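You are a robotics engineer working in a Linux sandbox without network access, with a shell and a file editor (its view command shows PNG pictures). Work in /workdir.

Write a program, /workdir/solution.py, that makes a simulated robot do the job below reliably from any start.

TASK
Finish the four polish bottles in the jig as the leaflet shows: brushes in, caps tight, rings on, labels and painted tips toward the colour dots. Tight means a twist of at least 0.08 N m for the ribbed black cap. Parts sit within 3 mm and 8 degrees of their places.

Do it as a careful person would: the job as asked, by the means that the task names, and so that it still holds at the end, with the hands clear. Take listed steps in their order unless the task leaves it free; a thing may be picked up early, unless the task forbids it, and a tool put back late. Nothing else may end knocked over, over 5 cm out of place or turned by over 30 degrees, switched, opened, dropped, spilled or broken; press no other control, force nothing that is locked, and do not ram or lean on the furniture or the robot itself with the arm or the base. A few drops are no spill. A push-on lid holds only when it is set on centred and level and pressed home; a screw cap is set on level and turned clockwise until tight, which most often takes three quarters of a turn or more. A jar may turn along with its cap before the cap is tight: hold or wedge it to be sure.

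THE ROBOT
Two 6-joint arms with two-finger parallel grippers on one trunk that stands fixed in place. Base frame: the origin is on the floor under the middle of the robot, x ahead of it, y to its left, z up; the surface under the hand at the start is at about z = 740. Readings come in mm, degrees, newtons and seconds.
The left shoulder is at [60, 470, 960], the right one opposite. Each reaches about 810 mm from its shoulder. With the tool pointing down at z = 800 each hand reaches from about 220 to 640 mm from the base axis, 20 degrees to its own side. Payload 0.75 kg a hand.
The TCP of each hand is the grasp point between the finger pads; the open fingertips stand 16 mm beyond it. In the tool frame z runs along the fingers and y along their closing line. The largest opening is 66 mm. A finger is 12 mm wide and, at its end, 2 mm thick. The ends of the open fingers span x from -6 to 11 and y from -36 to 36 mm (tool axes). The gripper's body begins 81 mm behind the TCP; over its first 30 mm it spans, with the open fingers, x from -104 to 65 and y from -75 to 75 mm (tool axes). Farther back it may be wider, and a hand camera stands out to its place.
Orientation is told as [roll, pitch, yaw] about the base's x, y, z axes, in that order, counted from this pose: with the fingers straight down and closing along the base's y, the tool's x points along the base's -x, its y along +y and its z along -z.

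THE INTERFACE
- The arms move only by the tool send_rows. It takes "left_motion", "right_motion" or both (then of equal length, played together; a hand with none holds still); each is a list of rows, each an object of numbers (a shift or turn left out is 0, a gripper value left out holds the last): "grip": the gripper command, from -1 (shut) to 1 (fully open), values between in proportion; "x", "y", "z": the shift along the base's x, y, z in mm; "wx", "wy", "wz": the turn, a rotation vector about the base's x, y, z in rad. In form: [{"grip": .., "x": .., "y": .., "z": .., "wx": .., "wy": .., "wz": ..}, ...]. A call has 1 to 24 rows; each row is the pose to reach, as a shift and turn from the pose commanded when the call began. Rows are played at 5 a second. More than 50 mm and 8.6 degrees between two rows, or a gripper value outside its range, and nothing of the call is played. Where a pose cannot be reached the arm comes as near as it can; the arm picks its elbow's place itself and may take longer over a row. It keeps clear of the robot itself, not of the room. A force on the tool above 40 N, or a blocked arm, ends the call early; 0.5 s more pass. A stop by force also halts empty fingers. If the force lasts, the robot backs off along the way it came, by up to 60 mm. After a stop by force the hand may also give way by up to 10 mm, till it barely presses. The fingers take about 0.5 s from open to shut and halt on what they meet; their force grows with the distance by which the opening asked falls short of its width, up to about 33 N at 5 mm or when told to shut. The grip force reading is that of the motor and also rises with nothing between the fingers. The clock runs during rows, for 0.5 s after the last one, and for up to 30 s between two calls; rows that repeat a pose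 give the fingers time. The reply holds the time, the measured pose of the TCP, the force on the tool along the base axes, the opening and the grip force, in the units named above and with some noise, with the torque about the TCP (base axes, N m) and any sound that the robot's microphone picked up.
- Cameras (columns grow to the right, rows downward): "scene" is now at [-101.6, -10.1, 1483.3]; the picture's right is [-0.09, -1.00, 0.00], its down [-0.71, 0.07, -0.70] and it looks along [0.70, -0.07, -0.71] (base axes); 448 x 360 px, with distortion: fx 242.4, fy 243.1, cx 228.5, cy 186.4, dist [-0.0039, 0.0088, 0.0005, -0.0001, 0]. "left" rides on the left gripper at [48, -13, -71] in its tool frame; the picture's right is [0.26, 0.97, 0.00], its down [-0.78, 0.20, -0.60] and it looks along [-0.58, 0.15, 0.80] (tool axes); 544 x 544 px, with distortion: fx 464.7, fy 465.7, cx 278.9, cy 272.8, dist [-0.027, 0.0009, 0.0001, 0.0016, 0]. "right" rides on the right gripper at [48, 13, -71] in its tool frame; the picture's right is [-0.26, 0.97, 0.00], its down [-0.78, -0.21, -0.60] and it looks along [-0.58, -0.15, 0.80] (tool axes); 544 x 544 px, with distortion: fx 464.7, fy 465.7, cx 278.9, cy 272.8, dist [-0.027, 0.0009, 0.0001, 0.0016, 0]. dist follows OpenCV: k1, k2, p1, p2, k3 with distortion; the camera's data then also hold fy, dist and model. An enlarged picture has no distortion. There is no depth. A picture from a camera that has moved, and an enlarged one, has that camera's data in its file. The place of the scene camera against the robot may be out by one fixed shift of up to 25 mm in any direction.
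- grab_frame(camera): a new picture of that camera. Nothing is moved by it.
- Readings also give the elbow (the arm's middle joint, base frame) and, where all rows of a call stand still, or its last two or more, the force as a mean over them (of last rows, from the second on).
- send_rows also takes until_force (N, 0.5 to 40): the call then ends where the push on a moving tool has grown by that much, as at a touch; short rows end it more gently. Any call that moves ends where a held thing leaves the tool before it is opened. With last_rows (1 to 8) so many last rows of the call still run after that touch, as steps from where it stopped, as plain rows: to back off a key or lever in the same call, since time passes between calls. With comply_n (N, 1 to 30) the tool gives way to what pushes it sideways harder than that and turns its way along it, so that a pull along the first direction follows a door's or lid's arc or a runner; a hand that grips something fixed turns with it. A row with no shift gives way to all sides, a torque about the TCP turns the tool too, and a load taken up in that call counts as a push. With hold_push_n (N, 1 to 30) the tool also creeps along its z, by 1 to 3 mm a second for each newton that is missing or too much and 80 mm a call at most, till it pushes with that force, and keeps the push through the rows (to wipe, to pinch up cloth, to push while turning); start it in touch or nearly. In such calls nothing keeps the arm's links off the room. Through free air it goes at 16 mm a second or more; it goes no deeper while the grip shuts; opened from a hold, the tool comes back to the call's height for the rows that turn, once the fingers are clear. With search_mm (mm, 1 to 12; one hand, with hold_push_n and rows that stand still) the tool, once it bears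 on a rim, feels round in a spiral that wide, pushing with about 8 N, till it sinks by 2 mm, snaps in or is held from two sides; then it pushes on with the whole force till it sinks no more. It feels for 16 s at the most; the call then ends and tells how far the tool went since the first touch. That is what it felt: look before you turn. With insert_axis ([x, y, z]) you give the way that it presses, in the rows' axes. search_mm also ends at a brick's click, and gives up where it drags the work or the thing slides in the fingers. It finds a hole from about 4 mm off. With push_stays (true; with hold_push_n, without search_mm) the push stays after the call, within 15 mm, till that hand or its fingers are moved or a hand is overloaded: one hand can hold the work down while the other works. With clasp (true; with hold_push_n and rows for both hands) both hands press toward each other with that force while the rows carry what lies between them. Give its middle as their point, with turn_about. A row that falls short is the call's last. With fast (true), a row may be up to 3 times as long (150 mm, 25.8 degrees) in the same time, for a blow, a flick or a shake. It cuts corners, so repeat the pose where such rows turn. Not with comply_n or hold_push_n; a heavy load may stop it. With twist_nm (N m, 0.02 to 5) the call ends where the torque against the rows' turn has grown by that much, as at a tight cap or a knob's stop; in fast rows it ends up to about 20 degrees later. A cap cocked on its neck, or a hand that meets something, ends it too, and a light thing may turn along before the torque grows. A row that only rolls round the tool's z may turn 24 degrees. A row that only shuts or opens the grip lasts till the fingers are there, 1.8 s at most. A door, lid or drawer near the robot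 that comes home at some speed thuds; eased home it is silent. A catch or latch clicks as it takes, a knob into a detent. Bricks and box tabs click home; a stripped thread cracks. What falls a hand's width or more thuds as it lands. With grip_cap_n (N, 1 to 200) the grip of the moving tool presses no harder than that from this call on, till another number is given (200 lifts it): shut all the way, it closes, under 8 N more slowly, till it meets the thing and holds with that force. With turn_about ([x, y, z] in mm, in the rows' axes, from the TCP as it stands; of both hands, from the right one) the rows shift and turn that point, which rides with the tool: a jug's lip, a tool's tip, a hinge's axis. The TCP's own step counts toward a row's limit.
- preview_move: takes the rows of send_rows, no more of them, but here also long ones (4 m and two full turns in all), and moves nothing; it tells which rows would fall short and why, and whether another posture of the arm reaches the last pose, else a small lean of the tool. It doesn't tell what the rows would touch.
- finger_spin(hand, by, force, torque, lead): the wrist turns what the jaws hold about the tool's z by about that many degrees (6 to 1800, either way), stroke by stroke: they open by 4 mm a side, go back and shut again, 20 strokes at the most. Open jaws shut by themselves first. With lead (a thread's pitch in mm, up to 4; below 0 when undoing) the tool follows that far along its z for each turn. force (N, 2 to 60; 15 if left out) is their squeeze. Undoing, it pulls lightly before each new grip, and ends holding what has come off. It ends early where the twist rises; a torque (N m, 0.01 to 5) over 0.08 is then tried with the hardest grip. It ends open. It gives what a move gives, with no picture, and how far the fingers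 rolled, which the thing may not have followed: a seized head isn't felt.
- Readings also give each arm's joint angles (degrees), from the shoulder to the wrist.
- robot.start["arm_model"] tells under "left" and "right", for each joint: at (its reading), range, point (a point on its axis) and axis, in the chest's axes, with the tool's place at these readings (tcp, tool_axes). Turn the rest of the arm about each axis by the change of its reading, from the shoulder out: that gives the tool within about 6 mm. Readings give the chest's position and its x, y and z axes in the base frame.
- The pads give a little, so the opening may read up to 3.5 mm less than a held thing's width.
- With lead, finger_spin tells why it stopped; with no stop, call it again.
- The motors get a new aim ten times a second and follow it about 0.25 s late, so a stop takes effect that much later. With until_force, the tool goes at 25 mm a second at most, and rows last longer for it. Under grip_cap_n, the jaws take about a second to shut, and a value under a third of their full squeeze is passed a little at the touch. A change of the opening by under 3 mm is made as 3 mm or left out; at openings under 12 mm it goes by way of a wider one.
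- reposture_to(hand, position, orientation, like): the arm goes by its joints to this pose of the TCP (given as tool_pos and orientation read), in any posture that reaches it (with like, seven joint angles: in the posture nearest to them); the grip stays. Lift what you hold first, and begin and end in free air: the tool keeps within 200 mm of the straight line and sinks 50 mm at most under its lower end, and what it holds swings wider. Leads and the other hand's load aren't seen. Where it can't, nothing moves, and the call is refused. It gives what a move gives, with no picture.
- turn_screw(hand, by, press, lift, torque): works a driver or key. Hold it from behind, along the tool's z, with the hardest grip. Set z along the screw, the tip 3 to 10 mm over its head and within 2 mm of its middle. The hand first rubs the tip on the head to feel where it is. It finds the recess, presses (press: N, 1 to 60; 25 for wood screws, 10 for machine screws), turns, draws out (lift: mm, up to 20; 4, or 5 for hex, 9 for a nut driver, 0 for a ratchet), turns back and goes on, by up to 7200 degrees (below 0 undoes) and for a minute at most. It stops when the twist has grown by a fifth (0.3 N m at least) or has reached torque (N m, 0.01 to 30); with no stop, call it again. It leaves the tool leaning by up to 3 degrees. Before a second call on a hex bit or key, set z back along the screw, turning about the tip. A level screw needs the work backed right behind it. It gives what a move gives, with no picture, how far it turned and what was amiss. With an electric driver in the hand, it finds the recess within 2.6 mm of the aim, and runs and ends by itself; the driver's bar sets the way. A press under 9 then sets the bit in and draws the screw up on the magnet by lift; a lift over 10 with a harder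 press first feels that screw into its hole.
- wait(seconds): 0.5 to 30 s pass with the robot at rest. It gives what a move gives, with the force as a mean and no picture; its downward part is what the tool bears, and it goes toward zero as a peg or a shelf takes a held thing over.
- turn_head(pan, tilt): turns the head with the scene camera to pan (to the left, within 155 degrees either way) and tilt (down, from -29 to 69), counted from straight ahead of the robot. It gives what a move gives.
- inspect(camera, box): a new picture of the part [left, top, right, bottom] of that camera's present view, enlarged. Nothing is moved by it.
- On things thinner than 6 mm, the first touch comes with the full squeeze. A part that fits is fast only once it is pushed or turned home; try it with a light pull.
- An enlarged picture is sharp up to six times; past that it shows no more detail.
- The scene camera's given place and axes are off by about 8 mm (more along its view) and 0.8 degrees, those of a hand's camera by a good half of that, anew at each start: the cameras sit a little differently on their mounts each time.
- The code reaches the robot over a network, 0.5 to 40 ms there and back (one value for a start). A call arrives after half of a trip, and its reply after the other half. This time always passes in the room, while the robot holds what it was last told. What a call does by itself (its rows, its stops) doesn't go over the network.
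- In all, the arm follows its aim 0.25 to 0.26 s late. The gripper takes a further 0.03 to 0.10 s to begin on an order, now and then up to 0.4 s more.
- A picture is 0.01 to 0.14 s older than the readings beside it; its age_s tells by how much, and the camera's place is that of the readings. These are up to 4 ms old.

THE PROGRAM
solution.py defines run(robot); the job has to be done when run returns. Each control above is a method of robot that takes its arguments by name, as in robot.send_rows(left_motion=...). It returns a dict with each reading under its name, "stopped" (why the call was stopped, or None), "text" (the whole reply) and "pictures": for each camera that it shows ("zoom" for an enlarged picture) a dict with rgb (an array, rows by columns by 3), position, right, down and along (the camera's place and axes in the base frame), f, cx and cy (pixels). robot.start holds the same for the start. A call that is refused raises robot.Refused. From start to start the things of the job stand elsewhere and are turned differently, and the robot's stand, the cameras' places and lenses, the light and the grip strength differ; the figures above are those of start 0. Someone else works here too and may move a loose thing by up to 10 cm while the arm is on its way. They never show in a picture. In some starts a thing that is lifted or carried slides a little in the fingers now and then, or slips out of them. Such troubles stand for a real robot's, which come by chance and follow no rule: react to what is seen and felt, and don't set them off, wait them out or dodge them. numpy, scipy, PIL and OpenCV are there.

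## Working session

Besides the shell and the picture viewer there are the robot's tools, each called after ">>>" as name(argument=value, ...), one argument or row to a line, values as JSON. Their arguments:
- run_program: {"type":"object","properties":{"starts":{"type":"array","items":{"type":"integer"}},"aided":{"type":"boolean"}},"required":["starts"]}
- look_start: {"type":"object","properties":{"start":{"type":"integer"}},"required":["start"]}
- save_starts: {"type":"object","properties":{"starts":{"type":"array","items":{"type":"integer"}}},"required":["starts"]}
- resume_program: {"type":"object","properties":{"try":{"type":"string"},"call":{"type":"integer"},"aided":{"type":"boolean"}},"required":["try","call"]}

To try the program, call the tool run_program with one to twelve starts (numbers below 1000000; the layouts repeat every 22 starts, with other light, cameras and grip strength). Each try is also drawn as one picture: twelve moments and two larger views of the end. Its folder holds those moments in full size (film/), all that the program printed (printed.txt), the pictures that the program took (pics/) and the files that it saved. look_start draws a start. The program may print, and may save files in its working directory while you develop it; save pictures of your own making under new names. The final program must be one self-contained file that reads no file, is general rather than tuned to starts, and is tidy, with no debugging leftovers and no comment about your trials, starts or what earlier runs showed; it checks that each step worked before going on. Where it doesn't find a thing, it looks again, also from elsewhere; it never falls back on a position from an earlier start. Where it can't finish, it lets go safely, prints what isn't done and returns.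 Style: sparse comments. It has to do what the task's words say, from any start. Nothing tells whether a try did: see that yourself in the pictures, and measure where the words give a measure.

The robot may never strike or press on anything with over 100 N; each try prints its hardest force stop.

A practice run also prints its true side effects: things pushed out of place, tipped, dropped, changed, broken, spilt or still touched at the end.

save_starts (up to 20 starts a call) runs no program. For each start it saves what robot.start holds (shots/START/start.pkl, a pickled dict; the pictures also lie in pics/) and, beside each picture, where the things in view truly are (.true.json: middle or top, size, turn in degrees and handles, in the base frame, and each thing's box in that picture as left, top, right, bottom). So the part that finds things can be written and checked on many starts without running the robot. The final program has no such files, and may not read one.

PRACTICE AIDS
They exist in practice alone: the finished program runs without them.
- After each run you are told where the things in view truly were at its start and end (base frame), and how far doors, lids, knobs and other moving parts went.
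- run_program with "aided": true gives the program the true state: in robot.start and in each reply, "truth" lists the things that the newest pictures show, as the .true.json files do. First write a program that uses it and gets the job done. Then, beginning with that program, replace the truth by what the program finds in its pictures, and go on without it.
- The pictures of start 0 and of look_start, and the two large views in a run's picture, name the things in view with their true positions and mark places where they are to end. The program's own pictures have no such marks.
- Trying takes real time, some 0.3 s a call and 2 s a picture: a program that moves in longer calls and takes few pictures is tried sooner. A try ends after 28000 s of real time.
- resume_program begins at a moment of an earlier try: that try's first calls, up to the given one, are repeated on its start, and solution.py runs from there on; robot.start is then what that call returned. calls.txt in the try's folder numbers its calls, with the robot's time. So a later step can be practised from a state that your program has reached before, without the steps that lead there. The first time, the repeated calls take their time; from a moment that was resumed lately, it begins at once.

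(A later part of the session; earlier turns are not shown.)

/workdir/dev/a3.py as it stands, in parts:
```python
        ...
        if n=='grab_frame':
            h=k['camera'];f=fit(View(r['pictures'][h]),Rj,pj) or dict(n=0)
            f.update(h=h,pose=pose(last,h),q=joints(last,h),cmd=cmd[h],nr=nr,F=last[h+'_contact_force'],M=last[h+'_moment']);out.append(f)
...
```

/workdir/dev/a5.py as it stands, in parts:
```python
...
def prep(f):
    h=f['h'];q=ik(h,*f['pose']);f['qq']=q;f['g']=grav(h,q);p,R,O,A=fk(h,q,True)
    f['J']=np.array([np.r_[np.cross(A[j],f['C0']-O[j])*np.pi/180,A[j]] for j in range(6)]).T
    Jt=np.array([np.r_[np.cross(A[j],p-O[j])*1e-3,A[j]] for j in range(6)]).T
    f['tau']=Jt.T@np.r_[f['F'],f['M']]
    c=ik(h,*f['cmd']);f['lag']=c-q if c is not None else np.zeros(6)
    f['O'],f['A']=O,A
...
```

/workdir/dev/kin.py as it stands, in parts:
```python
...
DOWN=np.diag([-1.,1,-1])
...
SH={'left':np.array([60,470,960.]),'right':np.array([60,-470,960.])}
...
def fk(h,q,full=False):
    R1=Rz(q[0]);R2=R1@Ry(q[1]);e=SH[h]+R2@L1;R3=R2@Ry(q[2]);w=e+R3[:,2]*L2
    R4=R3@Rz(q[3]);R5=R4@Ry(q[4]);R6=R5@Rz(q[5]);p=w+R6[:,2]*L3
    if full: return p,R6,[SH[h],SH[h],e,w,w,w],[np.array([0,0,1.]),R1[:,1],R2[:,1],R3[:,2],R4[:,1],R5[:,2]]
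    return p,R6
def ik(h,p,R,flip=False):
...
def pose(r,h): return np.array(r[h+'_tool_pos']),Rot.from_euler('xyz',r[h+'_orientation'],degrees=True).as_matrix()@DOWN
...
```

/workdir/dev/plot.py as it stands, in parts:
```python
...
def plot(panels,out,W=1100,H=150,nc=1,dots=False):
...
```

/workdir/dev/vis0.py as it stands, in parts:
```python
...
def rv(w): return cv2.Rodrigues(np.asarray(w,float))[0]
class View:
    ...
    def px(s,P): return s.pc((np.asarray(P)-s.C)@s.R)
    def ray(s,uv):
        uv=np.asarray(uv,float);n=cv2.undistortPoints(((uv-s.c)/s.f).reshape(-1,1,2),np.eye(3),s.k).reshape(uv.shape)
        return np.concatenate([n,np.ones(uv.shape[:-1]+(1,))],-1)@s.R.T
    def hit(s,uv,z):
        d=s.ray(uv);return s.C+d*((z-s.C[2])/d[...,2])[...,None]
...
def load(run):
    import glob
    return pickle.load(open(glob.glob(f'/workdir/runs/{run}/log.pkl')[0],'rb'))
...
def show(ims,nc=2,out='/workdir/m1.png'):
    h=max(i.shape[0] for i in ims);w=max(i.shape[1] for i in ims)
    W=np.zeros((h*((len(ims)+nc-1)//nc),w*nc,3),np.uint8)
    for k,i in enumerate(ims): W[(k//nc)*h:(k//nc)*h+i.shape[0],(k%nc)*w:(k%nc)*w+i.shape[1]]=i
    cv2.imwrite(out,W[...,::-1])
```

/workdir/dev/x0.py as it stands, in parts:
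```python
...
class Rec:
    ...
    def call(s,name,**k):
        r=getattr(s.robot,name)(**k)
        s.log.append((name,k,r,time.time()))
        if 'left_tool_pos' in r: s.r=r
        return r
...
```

View /workdir/m1.png

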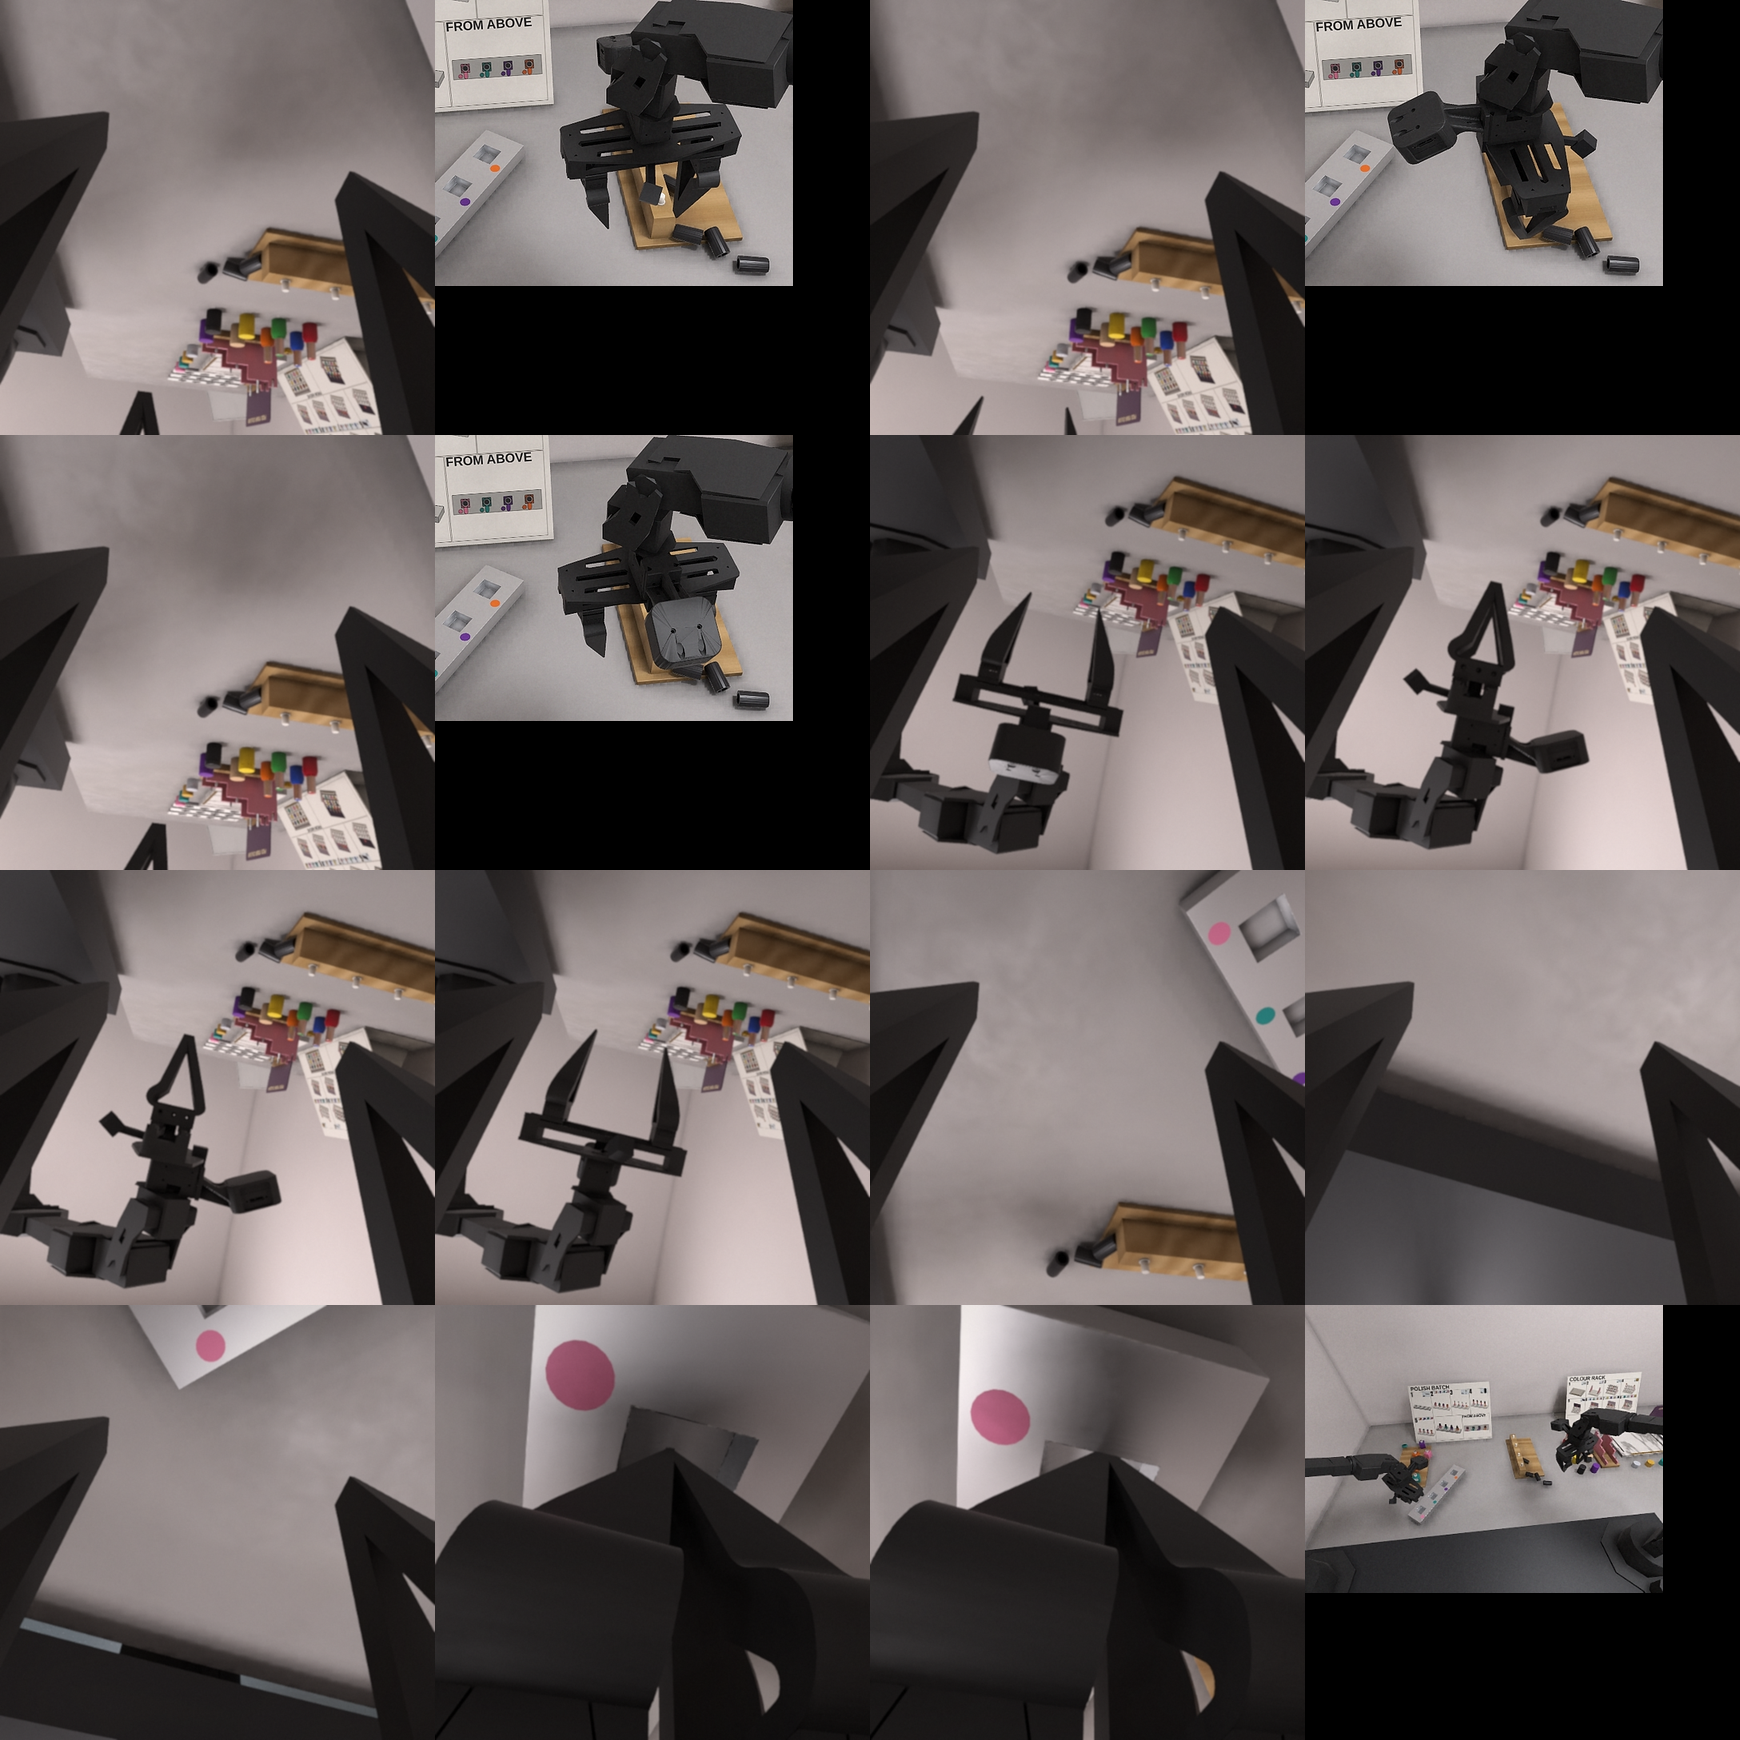

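```bash
cd /workdir/dev; cat > a6.py <<'EOF'
from vis0 import *
L=load('008_start0')
V=[View(p) for n,k,r,t in L[1:] for c,p in r.get('pictures',{}).items()]
def tri(obs):
    A=[];b=[]
    for v,uv in obs:
        n=np.cross(*v.ray(np.array(uv,float)));n/=np.linalg.norm(n);A.append(n[[0,2]]);b.append(n@v.C-n[1]*60)
    return np.linalg.lstsq(A,b,rcond=None)[0]
a,b=V[11],V[12];f=lambda P,o:(np.array(P)-o)/.8
print('top',tri([(a,f([[1380,1152],[1670,1238]],[1305,870])),(b,f([[0,1690],[180,1738]],[0,1305]))]))
print('bottom',tri([(a,f([[1390,1090],[1655,1178]],[1305,870])),(b,f([[20,1628],[378,1719]],[0,1305]))]))
print('table edge',b.hit(f([[25,1618],[376,1710]],[0,1305]),740))
# gripper side views, in the right tool frame
k=0
for n,kk,r,t in L[1:]:
    if 'left_tool_pos' in r: last=r
    if r.get('pictures'):
        if k in (6,7,9):
            p,R=pose(last,'right');v=V[k];g=np.arange(-130,130,.5);z=np.arange(-210,30,.5)
            U,Z=np.meshgrid(g,z);ax=0 if k==7 else 1
            P=p+U[...,None]*R[:,ax]+Z[...,None]*R[:,2]+(R[:,1]*33*np.sign(R[1,1]) if k==7 else 0)*0
            q=v.px(P).astype(np.float32);im=cv2.remap(v.rgb,q[...,0],q[...,1],cv2.INTER_CUBIC);im=(255*(im/255)**.6).astype(np.uint8)
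            for u in range(-120,130,20): cv2.line(im,(2*(u+130),0),(2*(u+130),479),(255,0,0) if u else (0,0,255));cv2.putText(im,str(u),(2*(u+130),10),0,.3,(0,0,255))
            for u in range(-200,30,20): cv2.line(im,(0,2*(u+210)),(519,2*(u+210)),(255,0,0) if u else (0,0,255));cv2.putText(im,str(u),(0,2*(u+210)),0,.3,(0,0,255))
            globals().setdefault('ims',[]).append(im)
        k+=1
show(ims,3)
EOF
python3 a6.py
```

```text
top [164.4  821.46]
bottom [184.96 780.01]
table edge [[ 139.53  190.47  740.  ]
 [ 138.87 -189.48  740.  ]]
```

View /workdir/m1.png

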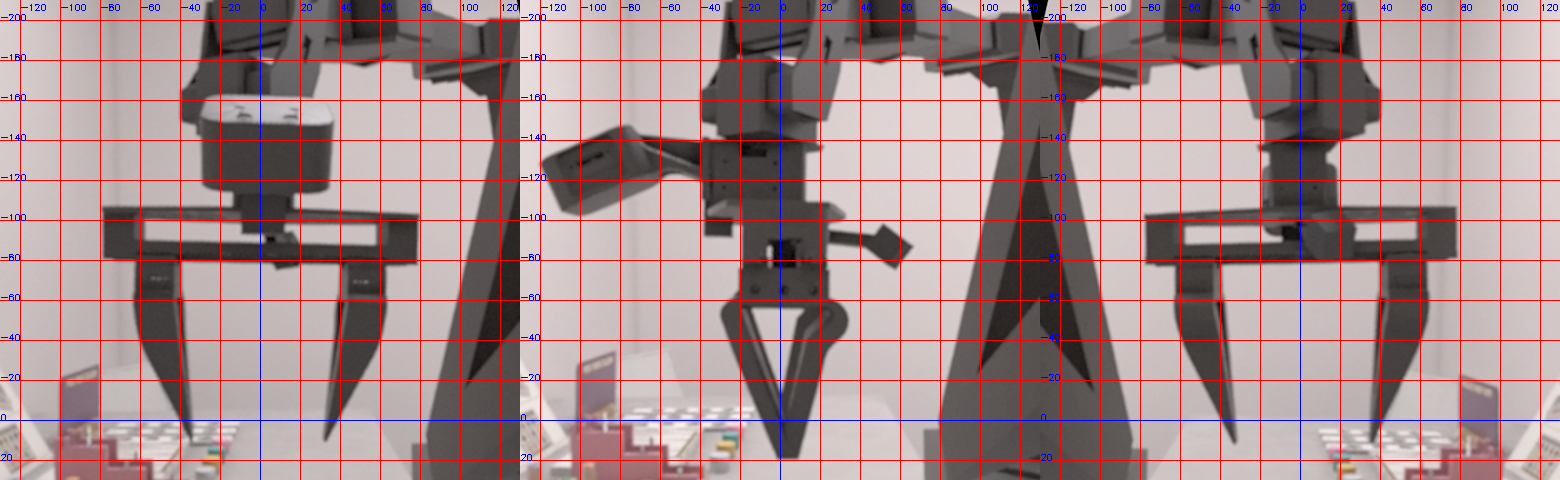

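```bash
cd /workdir/dev; cat > a7.py <<'EOF'
from a5 import *
Pn=[]
D={}
for s in (3,14,19):
    out=pickle.load(open(f'cal{s}.pkl','rb'))
    for h in SH:
        F=[f for f in out if f['h']==h]
        for f in F:
            f.setdefault('C0',f['pose'][0]);prep(f)
        Q=np.array([f['qq'] for f in F]);dq=np.diff(Q,axis=0);lag=np.array([f['lag'] for f in F])[1:];g=np.array([f['g'] for f in F])[1:];nr=np.array([f['nr'] for f in F])[1:];tau=np.array([f['tau'] for f in F])[1:]
        print(s,h)
        for j in range(6):
            o=''
            for name,m in (('big',(nr>1)&(np.abs(dq[:,j])>3)),('small',(nr==1)&(np.abs(dq[:,j])>.25))):
                A=np.c_[np.ones(m.sum()),np.sign(dq[m,j])];c=np.linalg.lstsq(A,lag[m,j],rcond=None)[0];r=lag[m,j]-A@c
                A2=np.c_[A,g[m,j],np.sign(dq[m,j])*np.abs(g[m,j])];c2=np.linalg.lstsq(A2,lag[m,j],rcond=None)[0];r2=lag[m,j]-A2@c2
                o+=f' {name} {c} sd {r.std():.2f}'+(f' | {c2} sd {r2.std():.2f};' if name=='big' else '')
            c=np.polyfit(lag[:,j],tau[:,j],1)
            print(' ',j,o,'tau',c,'%.2f'%(tau[:,j]-np.polyval(c,lag[:,j])).std())
            if s==3 and h=='left':
                Pn.append((f'j{j} lag vs dq',[(np.clip(dq[nr>1,j],-8,8),lag[nr>1,j]),(dq[nr==1,j]*8,lag[nr==1,j])]))
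plot(Pn,'../m1.png',W=520,H=220,nc=3,dots=True)
EOF
python3 a7.py | head -22
```

```text
3 left
  0  big [-0.28  0.17] sd 0.35 | [-0.28  0.17  0.    0.  ] sd 0.35; small [0.06 0.27] sd 0.26 tau [-0.08  0.03] 0.46
  1  big [-0.53  0.59] sd 0.55 | [ 0.91  0.09 -0.22  0.09] sd 0.36; small [-0.46  0.66] sd 0.12 tau [-0.06  0.38] 0.76
  2  big [-0.06  0.44] sd 0.64 | [-3.9   2.87  1.04 -0.65] sd 0.60; small [-0.56  0.29] sd 0.33 tau [-1.81 -0.41] 2.23
  3  big [0.21 0.18] sd 1.56 | [ 0.26 -0.13  0.97  3.66] sd 1.55; small [-0.63  0.14] sd 0.88 tau [-0.04  0.02] 0.23
  4  big [-0.34  0.15] sd 0.91 | [ 0.73 -0.4  -3.76  1.33] sd 0.81; small [0.48 0.08] sd 0.21 tau [-0.54  0.21] 1.74
  5  big [-0.3 -0.4] sd 1.49 | [ -0.67   0.3  -87.75 -20.32] sd 0.71; small [0.68 0.14] sd 1.01 tau [-0.  0.] 0.09
3 right
  0  big [0.31 0.23] sd 0.32 | [0.31 0.23 0.   0.  ] sd 0.32; small [0.55 0.33] sd 0.14 tau [-0.29  0.18] 0.39
  1  big [-0.57  0.64] sd 1.23 | [ 2.46  0.44 -0.41  0.04] sd 1.09; small [0.23 0.59] sd 0.49 tau [-0.15  0.47] 0.78
  2  big [0.95 0.61] sd 2.16 | [-6.1   1.43  1.9  -0.19] sd 2.14; small [-0.01  0.42] sd 0.70 tau [-0.39  0.35] 2.08
  3  big [-0.48  0.7 ] sd 1.85 | [-0.57  1.13 -5.1  -6.89] sd 1.75; small [-2.63  0.31] sd 1.02 tau [-0.01 -0.01] 0.20
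  4  big [-1.84  0.31] sd 2.15 | [-3.19  0.73  4.42 -0.27] sd 2.12; small [-1.06 -0.06] sd 1.13 tau [-0.03  0.05] 1.44
  5  big [0.8  0.11] sd 1.92 | [  0.69   0.37 -38.33  -4.38] sd 1.83; small [ 2.78 -0.02] sd 1.15 tau [0. 0.] 0.09
14 left
  0  big [-0.18  0.26] sd 0.31 | [-0.18  0.26  0.    0.  ] sd 0.31; small [0.02 0.31] sd 0.18 tau [-0.24 -0.04] 0.45
  1  big [-0.69  0.55] sd 0.89 | [ 1.88  0.41 -0.38  0.05] sd 0.68; small [-0.36  0.66] sd 0.16 tau [-0.31  0.3 ] 0.74
  2  big [0.18 0.4 ] sd 1.33 | [-5.13  3.58  1.44 -0.85] sd 1.29; small [-0.94  0.17] sd 0.25 tau [-0.19  0.14] 2.21
  3  big [0.66 0.22] sd 1.39 | [ 0.79  0.48 -5.16 -5.37] sd 1.32; small [-0.05 -0.02] sd 0.39 tau [-0.04  0.01] 0.20
  4  big [-0.85  0.4 ] sd 1.41 | [-1.4   0.7   2.57 -1.06] sd 1.36; small [0.74 0.11] sd 0.20 tau [-0.35  0.08] 1.59
  5  big [-0.57  0.18] sd 1.27 | [ -0.57   0.13 -80.74  46.33] sd 0.94; small [0.19 0.04] sd 0.45 tau [-0.01 -0.  ] 0.08
14 right
```

View /workdir/m1.png

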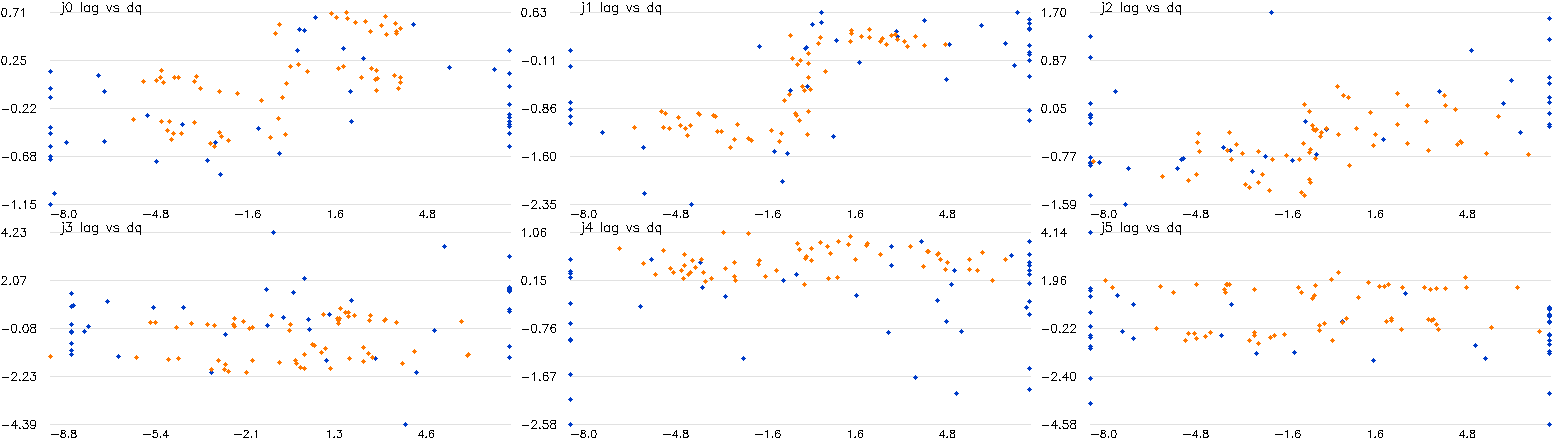

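```bash
cd /workdir/dev; cat > a7.py <<'EOF'
from a5 import *
Pn=[]
for s in (3,14,19):
    out=pickle.load(open(f'cal{s}.pkl','rb'));st=pickle.load(open(f'../shots/{s}/start.pkl','rb'))
    for h in SH:
        F=[f for f in out if f['h']==h]
        for f in F:
            f.setdefault('C0',f['pose'][0]);prep(f)
        Q=np.array([f['qq'] for f in F]);dq=np.diff(Q,axis=0);g=np.array([f['g'] for f in F])[1:];nr=np.array([f['nr'] for f in F])[1:];tau=np.array([f['tau'] for f in F])[1:]
        def lags(x): return np.array([(lambda c:c if c is not None else np.nan*np.ones(6))(ik(h,f['cmd'][0]+x[:3],f['cmd'][1]@rv(np.radians(x[3:6])))) for f in F[1:]])-Q[1:]
        m=np.where(nr[:,None]>1,np.abs(dq)>2,np.abs(dq)>.25)
        def res(x): return np.nan_to_num((lags(x)-x[6:12]*np.sign(dq)-x[12:18]*g)*m).ravel()
        r=least_squares(lambda x:np.r_[res(x),x[12:]*.3],np.zeros(18),loss='soft_l1',f_scale=.2);x=r.x;lag=lags(x);E=res(x).reshape(-1,6)
        p0,R0=pose(st,h)
        print(s,h,'init',x[:3],'ori',Rot.from_matrix(R0@rv(np.radians(x[3:6]))@DOWN).as_euler('xyz',True),st[h+'_orientation'],'b',x[6:12],'g',x[12:],'sd',np.sqrt((E**2).sum(0)/m.sum(0)))
        if s==3 and h=='right':
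            for j in range(6): Pn.append((f'j{j} lag vs dq',[(np.clip(dq[nr>1,j],-8,8),lag[nr>1,j]),(dq[nr==1,j]*8,lag[nr==1,j])]))
            for j in range(6): Pn.append((f'j{j} tau vs lag',[(lag[:,j],tau[:,j])]))
plot(Pn,'../m1.png',W=420,H=170,nc=3,dots=True)
EOF
python3 a7.py | head -22
```

```text
3 left init [ 2.26 -0.83  7.04] ori [-0.1  -0.04 -0.04] [0.3, 1.1, -0.1] b [0.25 0.67 0.41 0.15 0.14 0.25] g [ 0.   -0.15 -0.19 -1.09 -0.15 -0.16] sd [0.09 0.14 0.21 0.2  0.2  0.23]
3 right init [ 0.45  0.42 10.87] ori [ 0.22 -0.01  0.49] [-1.0, 0.9, 0.5] b [0.3  0.66 0.4  0.13 0.09 0.18] g [ 0.   -0.14 -0.16 -0.63 -0.71  0.14] sd [0.09 0.17 0.22 0.34 0.21 0.43]
14 left init [ 1.2  -0.95  7.  ] ori [-0.07 -0.14 -0.03] [0.6, 0.9, 0.0] b [0.32 0.7  0.3  0.07 0.17 0.22] g [ 0.   -0.15 -0.16 -0.53 -0.37  0.02] sd [0.12 0.15 0.27 0.26 0.23 0.33]
14 right init [ 0.34  0.42 13.58] ori [ 0.2  -0.09  0.51] [-1.1, 0.8, 0.5] b [0.27 0.67 0.44 0.07 0.15 0.32] g [ 0.   -0.19 -0.09 -0.88 -0.62  0.18] sd [0.1  0.16 0.22 0.22 0.18 0.27]
19 left init [ 0.58 -0.19  6.59] ori [-0.    0.01 -0.05] [0.5, 1.0, -0.1] b [0.25 0.69 0.45 0.16 0.13 0.3 ] g [-0.   -0.17 -0.15 -0.89 -0.25  0.01] sd [0.11 0.16 0.33 0.24 0.24 0.27]
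19 right init [-0.64 -0.8  12.81] ori [0.2  0.02 0.56] [-1.2, 0.7, 0.6] b [0.2  0.72 0.47 0.14 0.15 0.35] g [-0.   -0.19 -0.11 -0.58 -0.09 -0.09] sd [0.09 0.12 0.29 0.18 0.22 0.22]
```

View /workdir/m1.png

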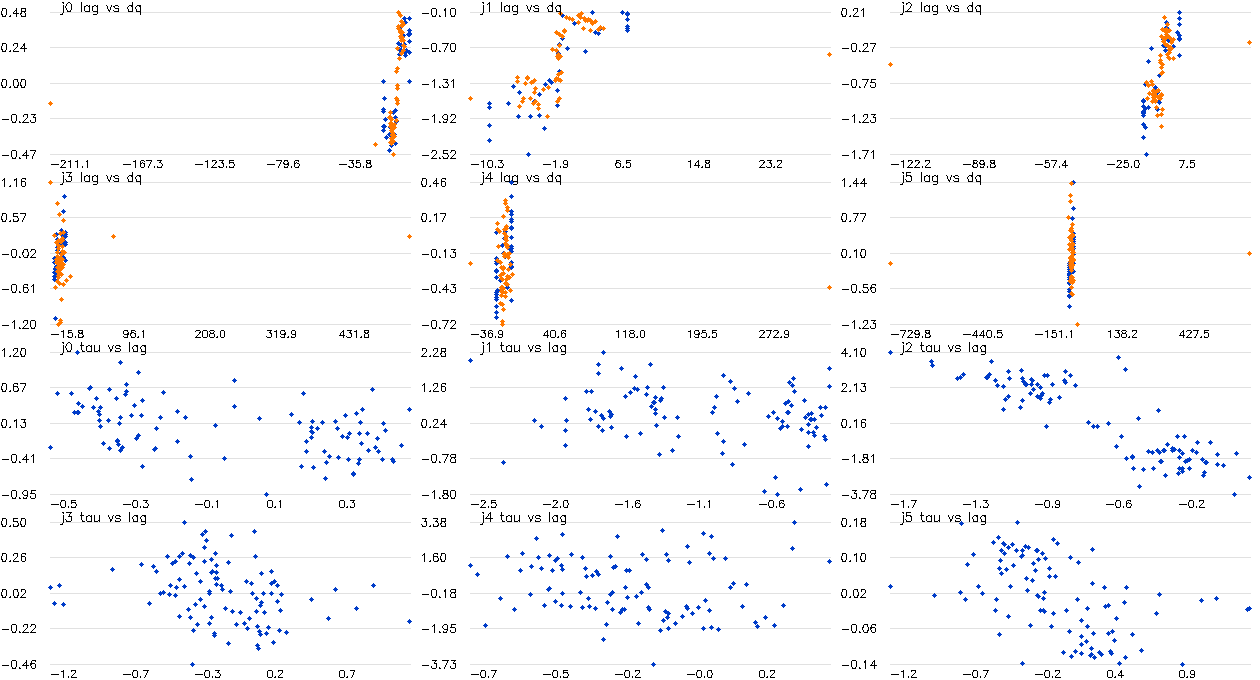

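```bash
mkdir -p /workdir/src; cd /workdir/src; cat > 00_base.py <<'EOF'
"""Finish four polish bottles in the jig: bottles, brushes, caps, rings.

Lengths are in mm, angles in degrees, poses are 4 x 4 matrices in the base frame.
"""
import itertools
import os

for _name in ("OMP_NUM_THREADS", "OPENBLAS_NUM_THREADS"):
    os.environ.setdefault(_name, "1")

import cv2
import numpy as np
from scipy.spatial.transform import Rotation

cv2.setNumThreads(1)

TABLE = 740.0
COLOURS = ("pink", "teal", "purple", "orange")
X, Y, Z = np.eye(3)


class Trouble(Exception):
    """A step did not work and has to be planned again."""


# ---------------------------------------------------------------- geometry

def norm(v):
    return np.linalg.norm(v, axis=-1)


def unit(v):
    return v / np.maximum(norm(v), 1e-9)[..., None]


def turn(vec):
    return cv2.Rodrigues(np.radians(np.asarray(vec, float)))[0]


def turn_of(R):
    return np.degrees(Rotation.from_matrix(R).as_rotvec())


def angle(a, b):
    return np.degrees(np.arccos(np.clip(np.sum(unit(a) * unit(b), -1), -1, 1)))


def heading(v):
    return np.degrees(np.arctan2(v[..., 1], v[..., 0]))


def wrap(a, period=360):
    return (a + period / 2) % period - period / 2


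def pose(p=(0, 0, 0), R=None):
    T = np.eye(4)
    T[:3, 3] = p
    if R is not None:
        T[:3, :3] = R
    return T


def flat(x, y, z, yaw):
    return pose((x, y, z), turn(Z * yaw))


def inv(T):
    return pose(-T[:3, :3].T @ T[:3, 3], T[:3, :3].T)


def apply(T, points):
    return np.asarray(points, float) @ T[:3, :3].T + T[:3, 3]


def shifted(T, d):
    T = T.copy()
    T[..., :3, 3] += d
    return T


def moved(T, step, about=None):
    """T after a shift step[:3] and a turn step[3:] about a point."""
    about = T[:3, 3] if about is None else about
    R = turn(step[3:])
    return pose(R @ (T[:3, 3] - about) + about + step[:3], R @ T[:3, :3])


def gap(A, B, about=None):
    """The step that takes B to A."""
    about = B[:3, 3] if about is None else about
    D = A @ inv(B)
    return np.r_[apply(D, about) - about, turn_of(D[:3, :3])]


def screws(axes, through, about):
    """Motion of a point for one degree about each axis, as columns."""
    axes = np.asarray(axes, float)
    return np.hstack([np.radians(np.cross(axes, about - np.asarray(through))), axes]).T


def slides(axes):
    axes = np.asarray(axes, float)
    return np.hstack([axes, 0 * axes]).T


def frame_with_z(z, x_hint=X):
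    z = unit(np.asarray(z, float))
    x = x_hint - z * (x_hint @ z)
    x = unit(x if norm(x) > 1e-3 else np.cross(Y, z))
    return np.stack([x, np.cross(z, x), z], 1)


def grid(*axes):
    return np.stack(np.meshgrid(*axes, indexing="ij"), -1).reshape(-1, len(axes)).astype(float)


def spread(*sigmas):
    return np.diag(np.square(np.array(sigmas, float)))


# -------------------------------------------------------------- kinematics

DOWN = np.diag([-1.0, 1.0, -1.0])
UPPER_ARM = np.array([59.55, 0.0, 300.0])
FOREARM, HAND = 300.0, 199.7
JOINT_LOW = np.array([-170, -95, 26, -80, 12, -166.0])
JOINT_HIGH = np.array([170, 68, 170, 80, 121, 166.0])


def chain(q):
    """Tool pose, joint places and joint axes, counted from the shoulder."""
    R1 = turn(Z * q[0])
    R2 = R1 @ turn(Y * q[1])
    R3 = R2 @ turn(Y * q[2])
    R4 = R3 @ turn(Z * q[3])
    R5 = R4 @ turn(Y * q[4])
    R6 = R5 @ turn(Z * q[5])
    elbow = R2 @ UPPER_ARM
    wrist = elbow + FOREARM * R3[:, 2]
    places = np.array([0 * Z, 0 * Z, elbow, wrist, wrist, wrist])
    axes = np.array([Z, R1[:, 1], R1[:, 1], R3[:, 2], R4[:, 1], R5[:, 2]])
    return pose(wrist + HAND * R6[:, 2], R6), places, axes


def joints_for(T):
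    """Joint angles for one or many tool poses; NaN where out of reach."""
    R = T[..., :3, :3]
    w = T[..., :3, 3] - HAND * R[..., 2]
    a = norm(UPPER_ARM)
    c = (norm(w) ** 2 - a * a - FOREARM ** 2) / (2 * a * FOREARM)
    bend = np.arccos(np.where(np.abs(c) <= 1, c, np.nan))
    crank = np.arctan2(UPPER_ARM[0], UPPER_ARM[2])
    q0 = np.arctan2(w[..., 1], w[..., 0])
    q1 = (np.arctan2(norm(w[..., :2]), w[..., 2]) - crank
          - np.arctan2(FOREARM * np.sin(bend), a + FOREARM * np.cos(bend)))
    q2 = bend + crank
    c0, s0, c1, s1 = np.cos(q0), np.sin(q0), np.cos(q1 + q2), np.sin(q1 + q2)
    M = np.stack([np.stack([c0 * c1, s0 * c1, -s1], -1), np.stack([-s0, c0, 0 * c0], -1),
                  np.stack([c0 * s1, s0 * s1, c1], -1)], -2) @ R
    return np.degrees(np.stack([q0, q1, q2, np.arctan2(M[..., 1, 2], M[..., 0, 2]),
                                np.arccos(np.clip(M[..., 2, 2], -1, 1)),
                                np.arctan2(M[..., 2, 1], -M[..., 2, 0])], -1))


def within_limits(q):
    return np.all((q >= JOINT_LOW) & (q <= JOINT_HIGH), -1)


def aim(azimuth, tilt=0.0, roll=0.0):
    """Tool axes that lean from straight down toward an azimuth."""
    return turn(Z * azimuth) @ turn(-Y * tilt) @ DOWN @ turn(Z * roll)
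EOF
cd ../dev; cat > a8.py <<'EOF'
from vis0 import *
for s in (3,14):
    out=pickle.load(open(f'cal{s}.pkl','rb'))
    for h in SH:
        F=[f for f in out if f['h']==h and f['n']>60]
        A=np.vstack([np.c_[f['pose'][1],np.eye(3)] for f in F]);b=np.concatenate([f['C0']-f['pose'][0] for f in F])
        x=np.linalg.lstsq(A,b,rcond=None)[0];print(s,h,x,(A@x-b).std())
        def res(x): return np.concatenate([(lambda p,R:p+R@x[:3]+x[3:6]-f['C0'])(*fk(h,ik(h,*f['pose'])+x[6:12])) for f in F])
        r=least_squares(res,np.r_[48,0,-71,np.zeros(9)]);print(r.x,r.fun.std())
EOF
python3 a8.py
```

```text
3 left [ 48.06 -12.69 -70.89   0.37   0.31  -0.83] 0.16593019587286728
[ 47.67 -14.08 -70.88   0.55   0.23  -0.46   0.01   0.01   0.06  -0.11  -0.02   1.79] 0.1599942915261151
3 right [ 48.08  12.72 -71.     0.16   0.1    0.66] 0.15130843606476085
[ 49.69   1.51 -70.97   0.09   0.11   0.75  -0.     0.01   0.    -0.01  -0.02  13.07] 0.15079015874319332
14 left [ 48.04 -12.71 -70.92  -0.39  -0.45  -1.08] 0.15622926216288105
[ 49.39   5.53 -70.88  -0.49  -0.47  -0.87   0.01   0.     0.03  -0.02  -0.07 -21.14] 0.15402801824603654
14 right [ 48.06  12.77 -71.01  -0.06  -0.07   0.85] 0.16720653168291932
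[ 48.19 -12.25 -70.97  -0.    -0.27   0.94   0.03   0.03  -0.04  -0.06   0.05  29.28] 0.1643461984416269
```

```bash
cd /workdir; ls; ls dev src runs; cat src/00_base.py
```

```text
dev
layouts.txt
m1.png
m2.png
mont.py
pics
runs
shots
solution.py
src
start0
dev:
a1.py
a2.py
a3.py
a4.py
a5.py
a6.py
a7.py
a8.py
cal14.pkl
cal19.pkl
cal3.pkl
kin.py
plot.py
vis0.py
x0.py

runs:
002_start1
004_start0
005_start0
005_start1
005_start2
005_start3
006_start0
007_start12
007_start14
007_start19
007_start3
008_start0

src:
00_base.py
"""Finish four polish bottles in the jig: bottles, brushes, caps, rings.

Lengths are in mm, angles in degrees, poses are 4 x 4 matrices in the base frame.
"""
import itertools
import os

for _name in ("OMP_NUM_THREADS", "OPENBLAS_NUM_THREADS"):
    os.environ.setdefault(_name, "1")

import cv2
import numpy as np
from scipy.spatial.transform import Rotation

cv2.setNumThreads(1)

TABLE = 740.0
COLOURS = ("pink", "teal", "purple", "orange")
X, Y, Z = np.eye(3)


class Trouble(Exception):
    """A step did not work and has to be planned again."""


# ---------------------------------------------------------------- geometry

def norm(v):
    return np.linalg.norm(v, axis=-1)


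def unit(v):
    return v / np.maximum(norm(v), 1e-9)[..., None]


def turn(vec):
    return cv2.Rodrigues(np.radians(np.asarray(vec, float)))[0]


def turn_of(R):
    return np.degrees(Rotation.from_matrix(R).as_rotvec())


def angle(a, b):
    return np.degrees(np.arccos(np.clip(np.sum(unit(a) * unit(b), -1), -1, 1)))


def heading(v):
    return np.degrees(np.arctan2(v[..., 1], v[..., 0]))


def wrap(a, period=360):
    return (a + period / 2) % period - period / 2


def pose(p=(0, 0, 0), R=None):
    T = np.eye(4)
    T[:3, 3] = p
    if R is not None:
        T[:3, :3] = R
    return T


def flat(x, y, z, yaw):
    return pose((x, y, z), turn(Z * yaw))


def inv(T):
    return pose(-T[:3, :3].T @ T[:3, 3], T[:3, :3].T)


def apply(T, points):
    return np.asarray(points, float) @ T[:3, :3].T + T[:3, 3]


def shifted(T, d):
    T = T.copy()
    T[..., :3, 3] += d
    return T


def moved(T, step, about=None):
    """T after a shift step[:3] and a turn step[3:] about a point."""
    about = T[:3, 3] if about is None else about
    R = turn(step[3:])
    return pose(R @ (T[:3, 3] - about) + about + step[:3], R @ T[:3, :3])


def gap(A, B, about=None):
    """The step that takes B to A."""
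    about = B[:3, 3] if about is None else about
    D = A @ inv(B)
    return np.r_[apply(D, about) - about, turn_of(D[:3, :3])]


def screws(axes, through, about):
    """Motion of a point for one degree about each axis, as columns."""
    axes = np.asarray(axes, float)
    return np.hstack([np.radians(np.cross(axes, about - np.asarray(through))), axes]).T


def slides(axes):
    axes = np.asarray(axes, float)
    return np.hstack([axes, 0 * axes]).T


def frame_with_z(z, x_hint=X):
    z = unit(np.asarray(z, float))
    x = x_hint - z * (x_hint @ z)
    x = unit(x if norm(x) > 1e-3 else np.cross(Y, z))
    return np.stack([x, np.cross(z, x), z], 1)


def grid(*axes):
    return np.stack(np.meshgrid(*axes, indexing="ij"), -1).reshape(-1, len(axes)).astype(float)


def spread(*sigmas):
    return np.diag(np.square(np.array(sigmas, float)))


# -------------------------------------------------------------- kinematics

DOWN = np.diag([-1.0, 1.0, -1.0])
UPPER_ARM = np.array([59.55, 0.0, 300.0])
FOREARM, HAND = 300.0, 199.7
JOINT_LOW = np.array([-170, -95, 26, -80, 12, -166.0])
JOINT_HIGH = np.array([170, 68, 170, 80, 121, 166.0])


def chain(q):
    """Tool pose, joint places and joint axes, counted from the shoulder."""
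    R1 = turn(Z * q[0])
    R2 = R1 @ turn(Y * q[1])
    R3 = R2 @ turn(Y * q[2])
    R4 = R3 @ turn(Z * q[3])
    R5 = R4 @ turn(Y * q[4])
    R6 = R5 @ turn(Z * q[5])
    elbow = R2 @ UPPER_ARM
    wrist = elbow + FOREARM * R3[:, 2]
    places = np.array([0 * Z, 0 * Z, elbow, wrist, wrist, wrist])
    axes = np.array([Z, R1[:, 1], R1[:, 1], R3[:, 2], R4[:, 1], R5[:, 2]])
    return pose(wrist + HAND * R6[:, 2], R6), places, axes


def joints_for(T):
    """Joint angles for one or many tool poses; NaN where out of reach."""
    R = T[..., :3, :3]
    w = T[..., :3, 3] - HAND * R[..., 2]
    a = norm(UPPER_ARM)
    c = (norm(w) ** 2 - a * a - FOREARM ** 2) / (2 * a * FOREARM)
    bend = np.arccos(np.where(np.abs(c) <= 1, c, np.nan))
    crank = np.arctan2(UPPER_ARM[0], UPPER_ARM[2])
    q0 = np.arctan2(w[..., 1], w[..., 0])
    q1 = (np.arctan2(norm(w[..., :2]), w[..., 2]) - crank
          - np.arctan2(FOREARM * np.sin(bend), a + FOREARM * np.cos(bend)))
    q2 = bend + crank
    c0, s0, c1, s1 = np.cos(q0), np.sin(q0), np.cos(q1 + q2), np.sin(q1 + q2)
    M = np.stack([np.stack([c0 * c1, s0 * c1, -s1], -1), np.stack([-s0, c0, 0 * c0], -1),
                  np.stack([c0 * s1, s0 * s1, c1], -1)], -2) @ R
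    return np.degrees(np.stack([q0, q1, q2, np.arctan2(M[..., 1, 2], M[..., 0, 2]),
                                np.arccos(np.clip(M[..., 2, 2], -1, 1)),
                                np.arctan2(M[..., 2, 1], -M[..., 2, 0])], -1))


def within_limits(q):
    return np.all((q >= JOINT_LOW) & (q <= JOINT_HIGH), -1)


def aim(azimuth, tilt=0.0, roll=0.0):
    """Tool axes that lean from straight down toward an azimuth."""
    return turn(Z * azimuth) @ turn(-Y * tilt) @ DOWN @ turn(Z * roll)
```

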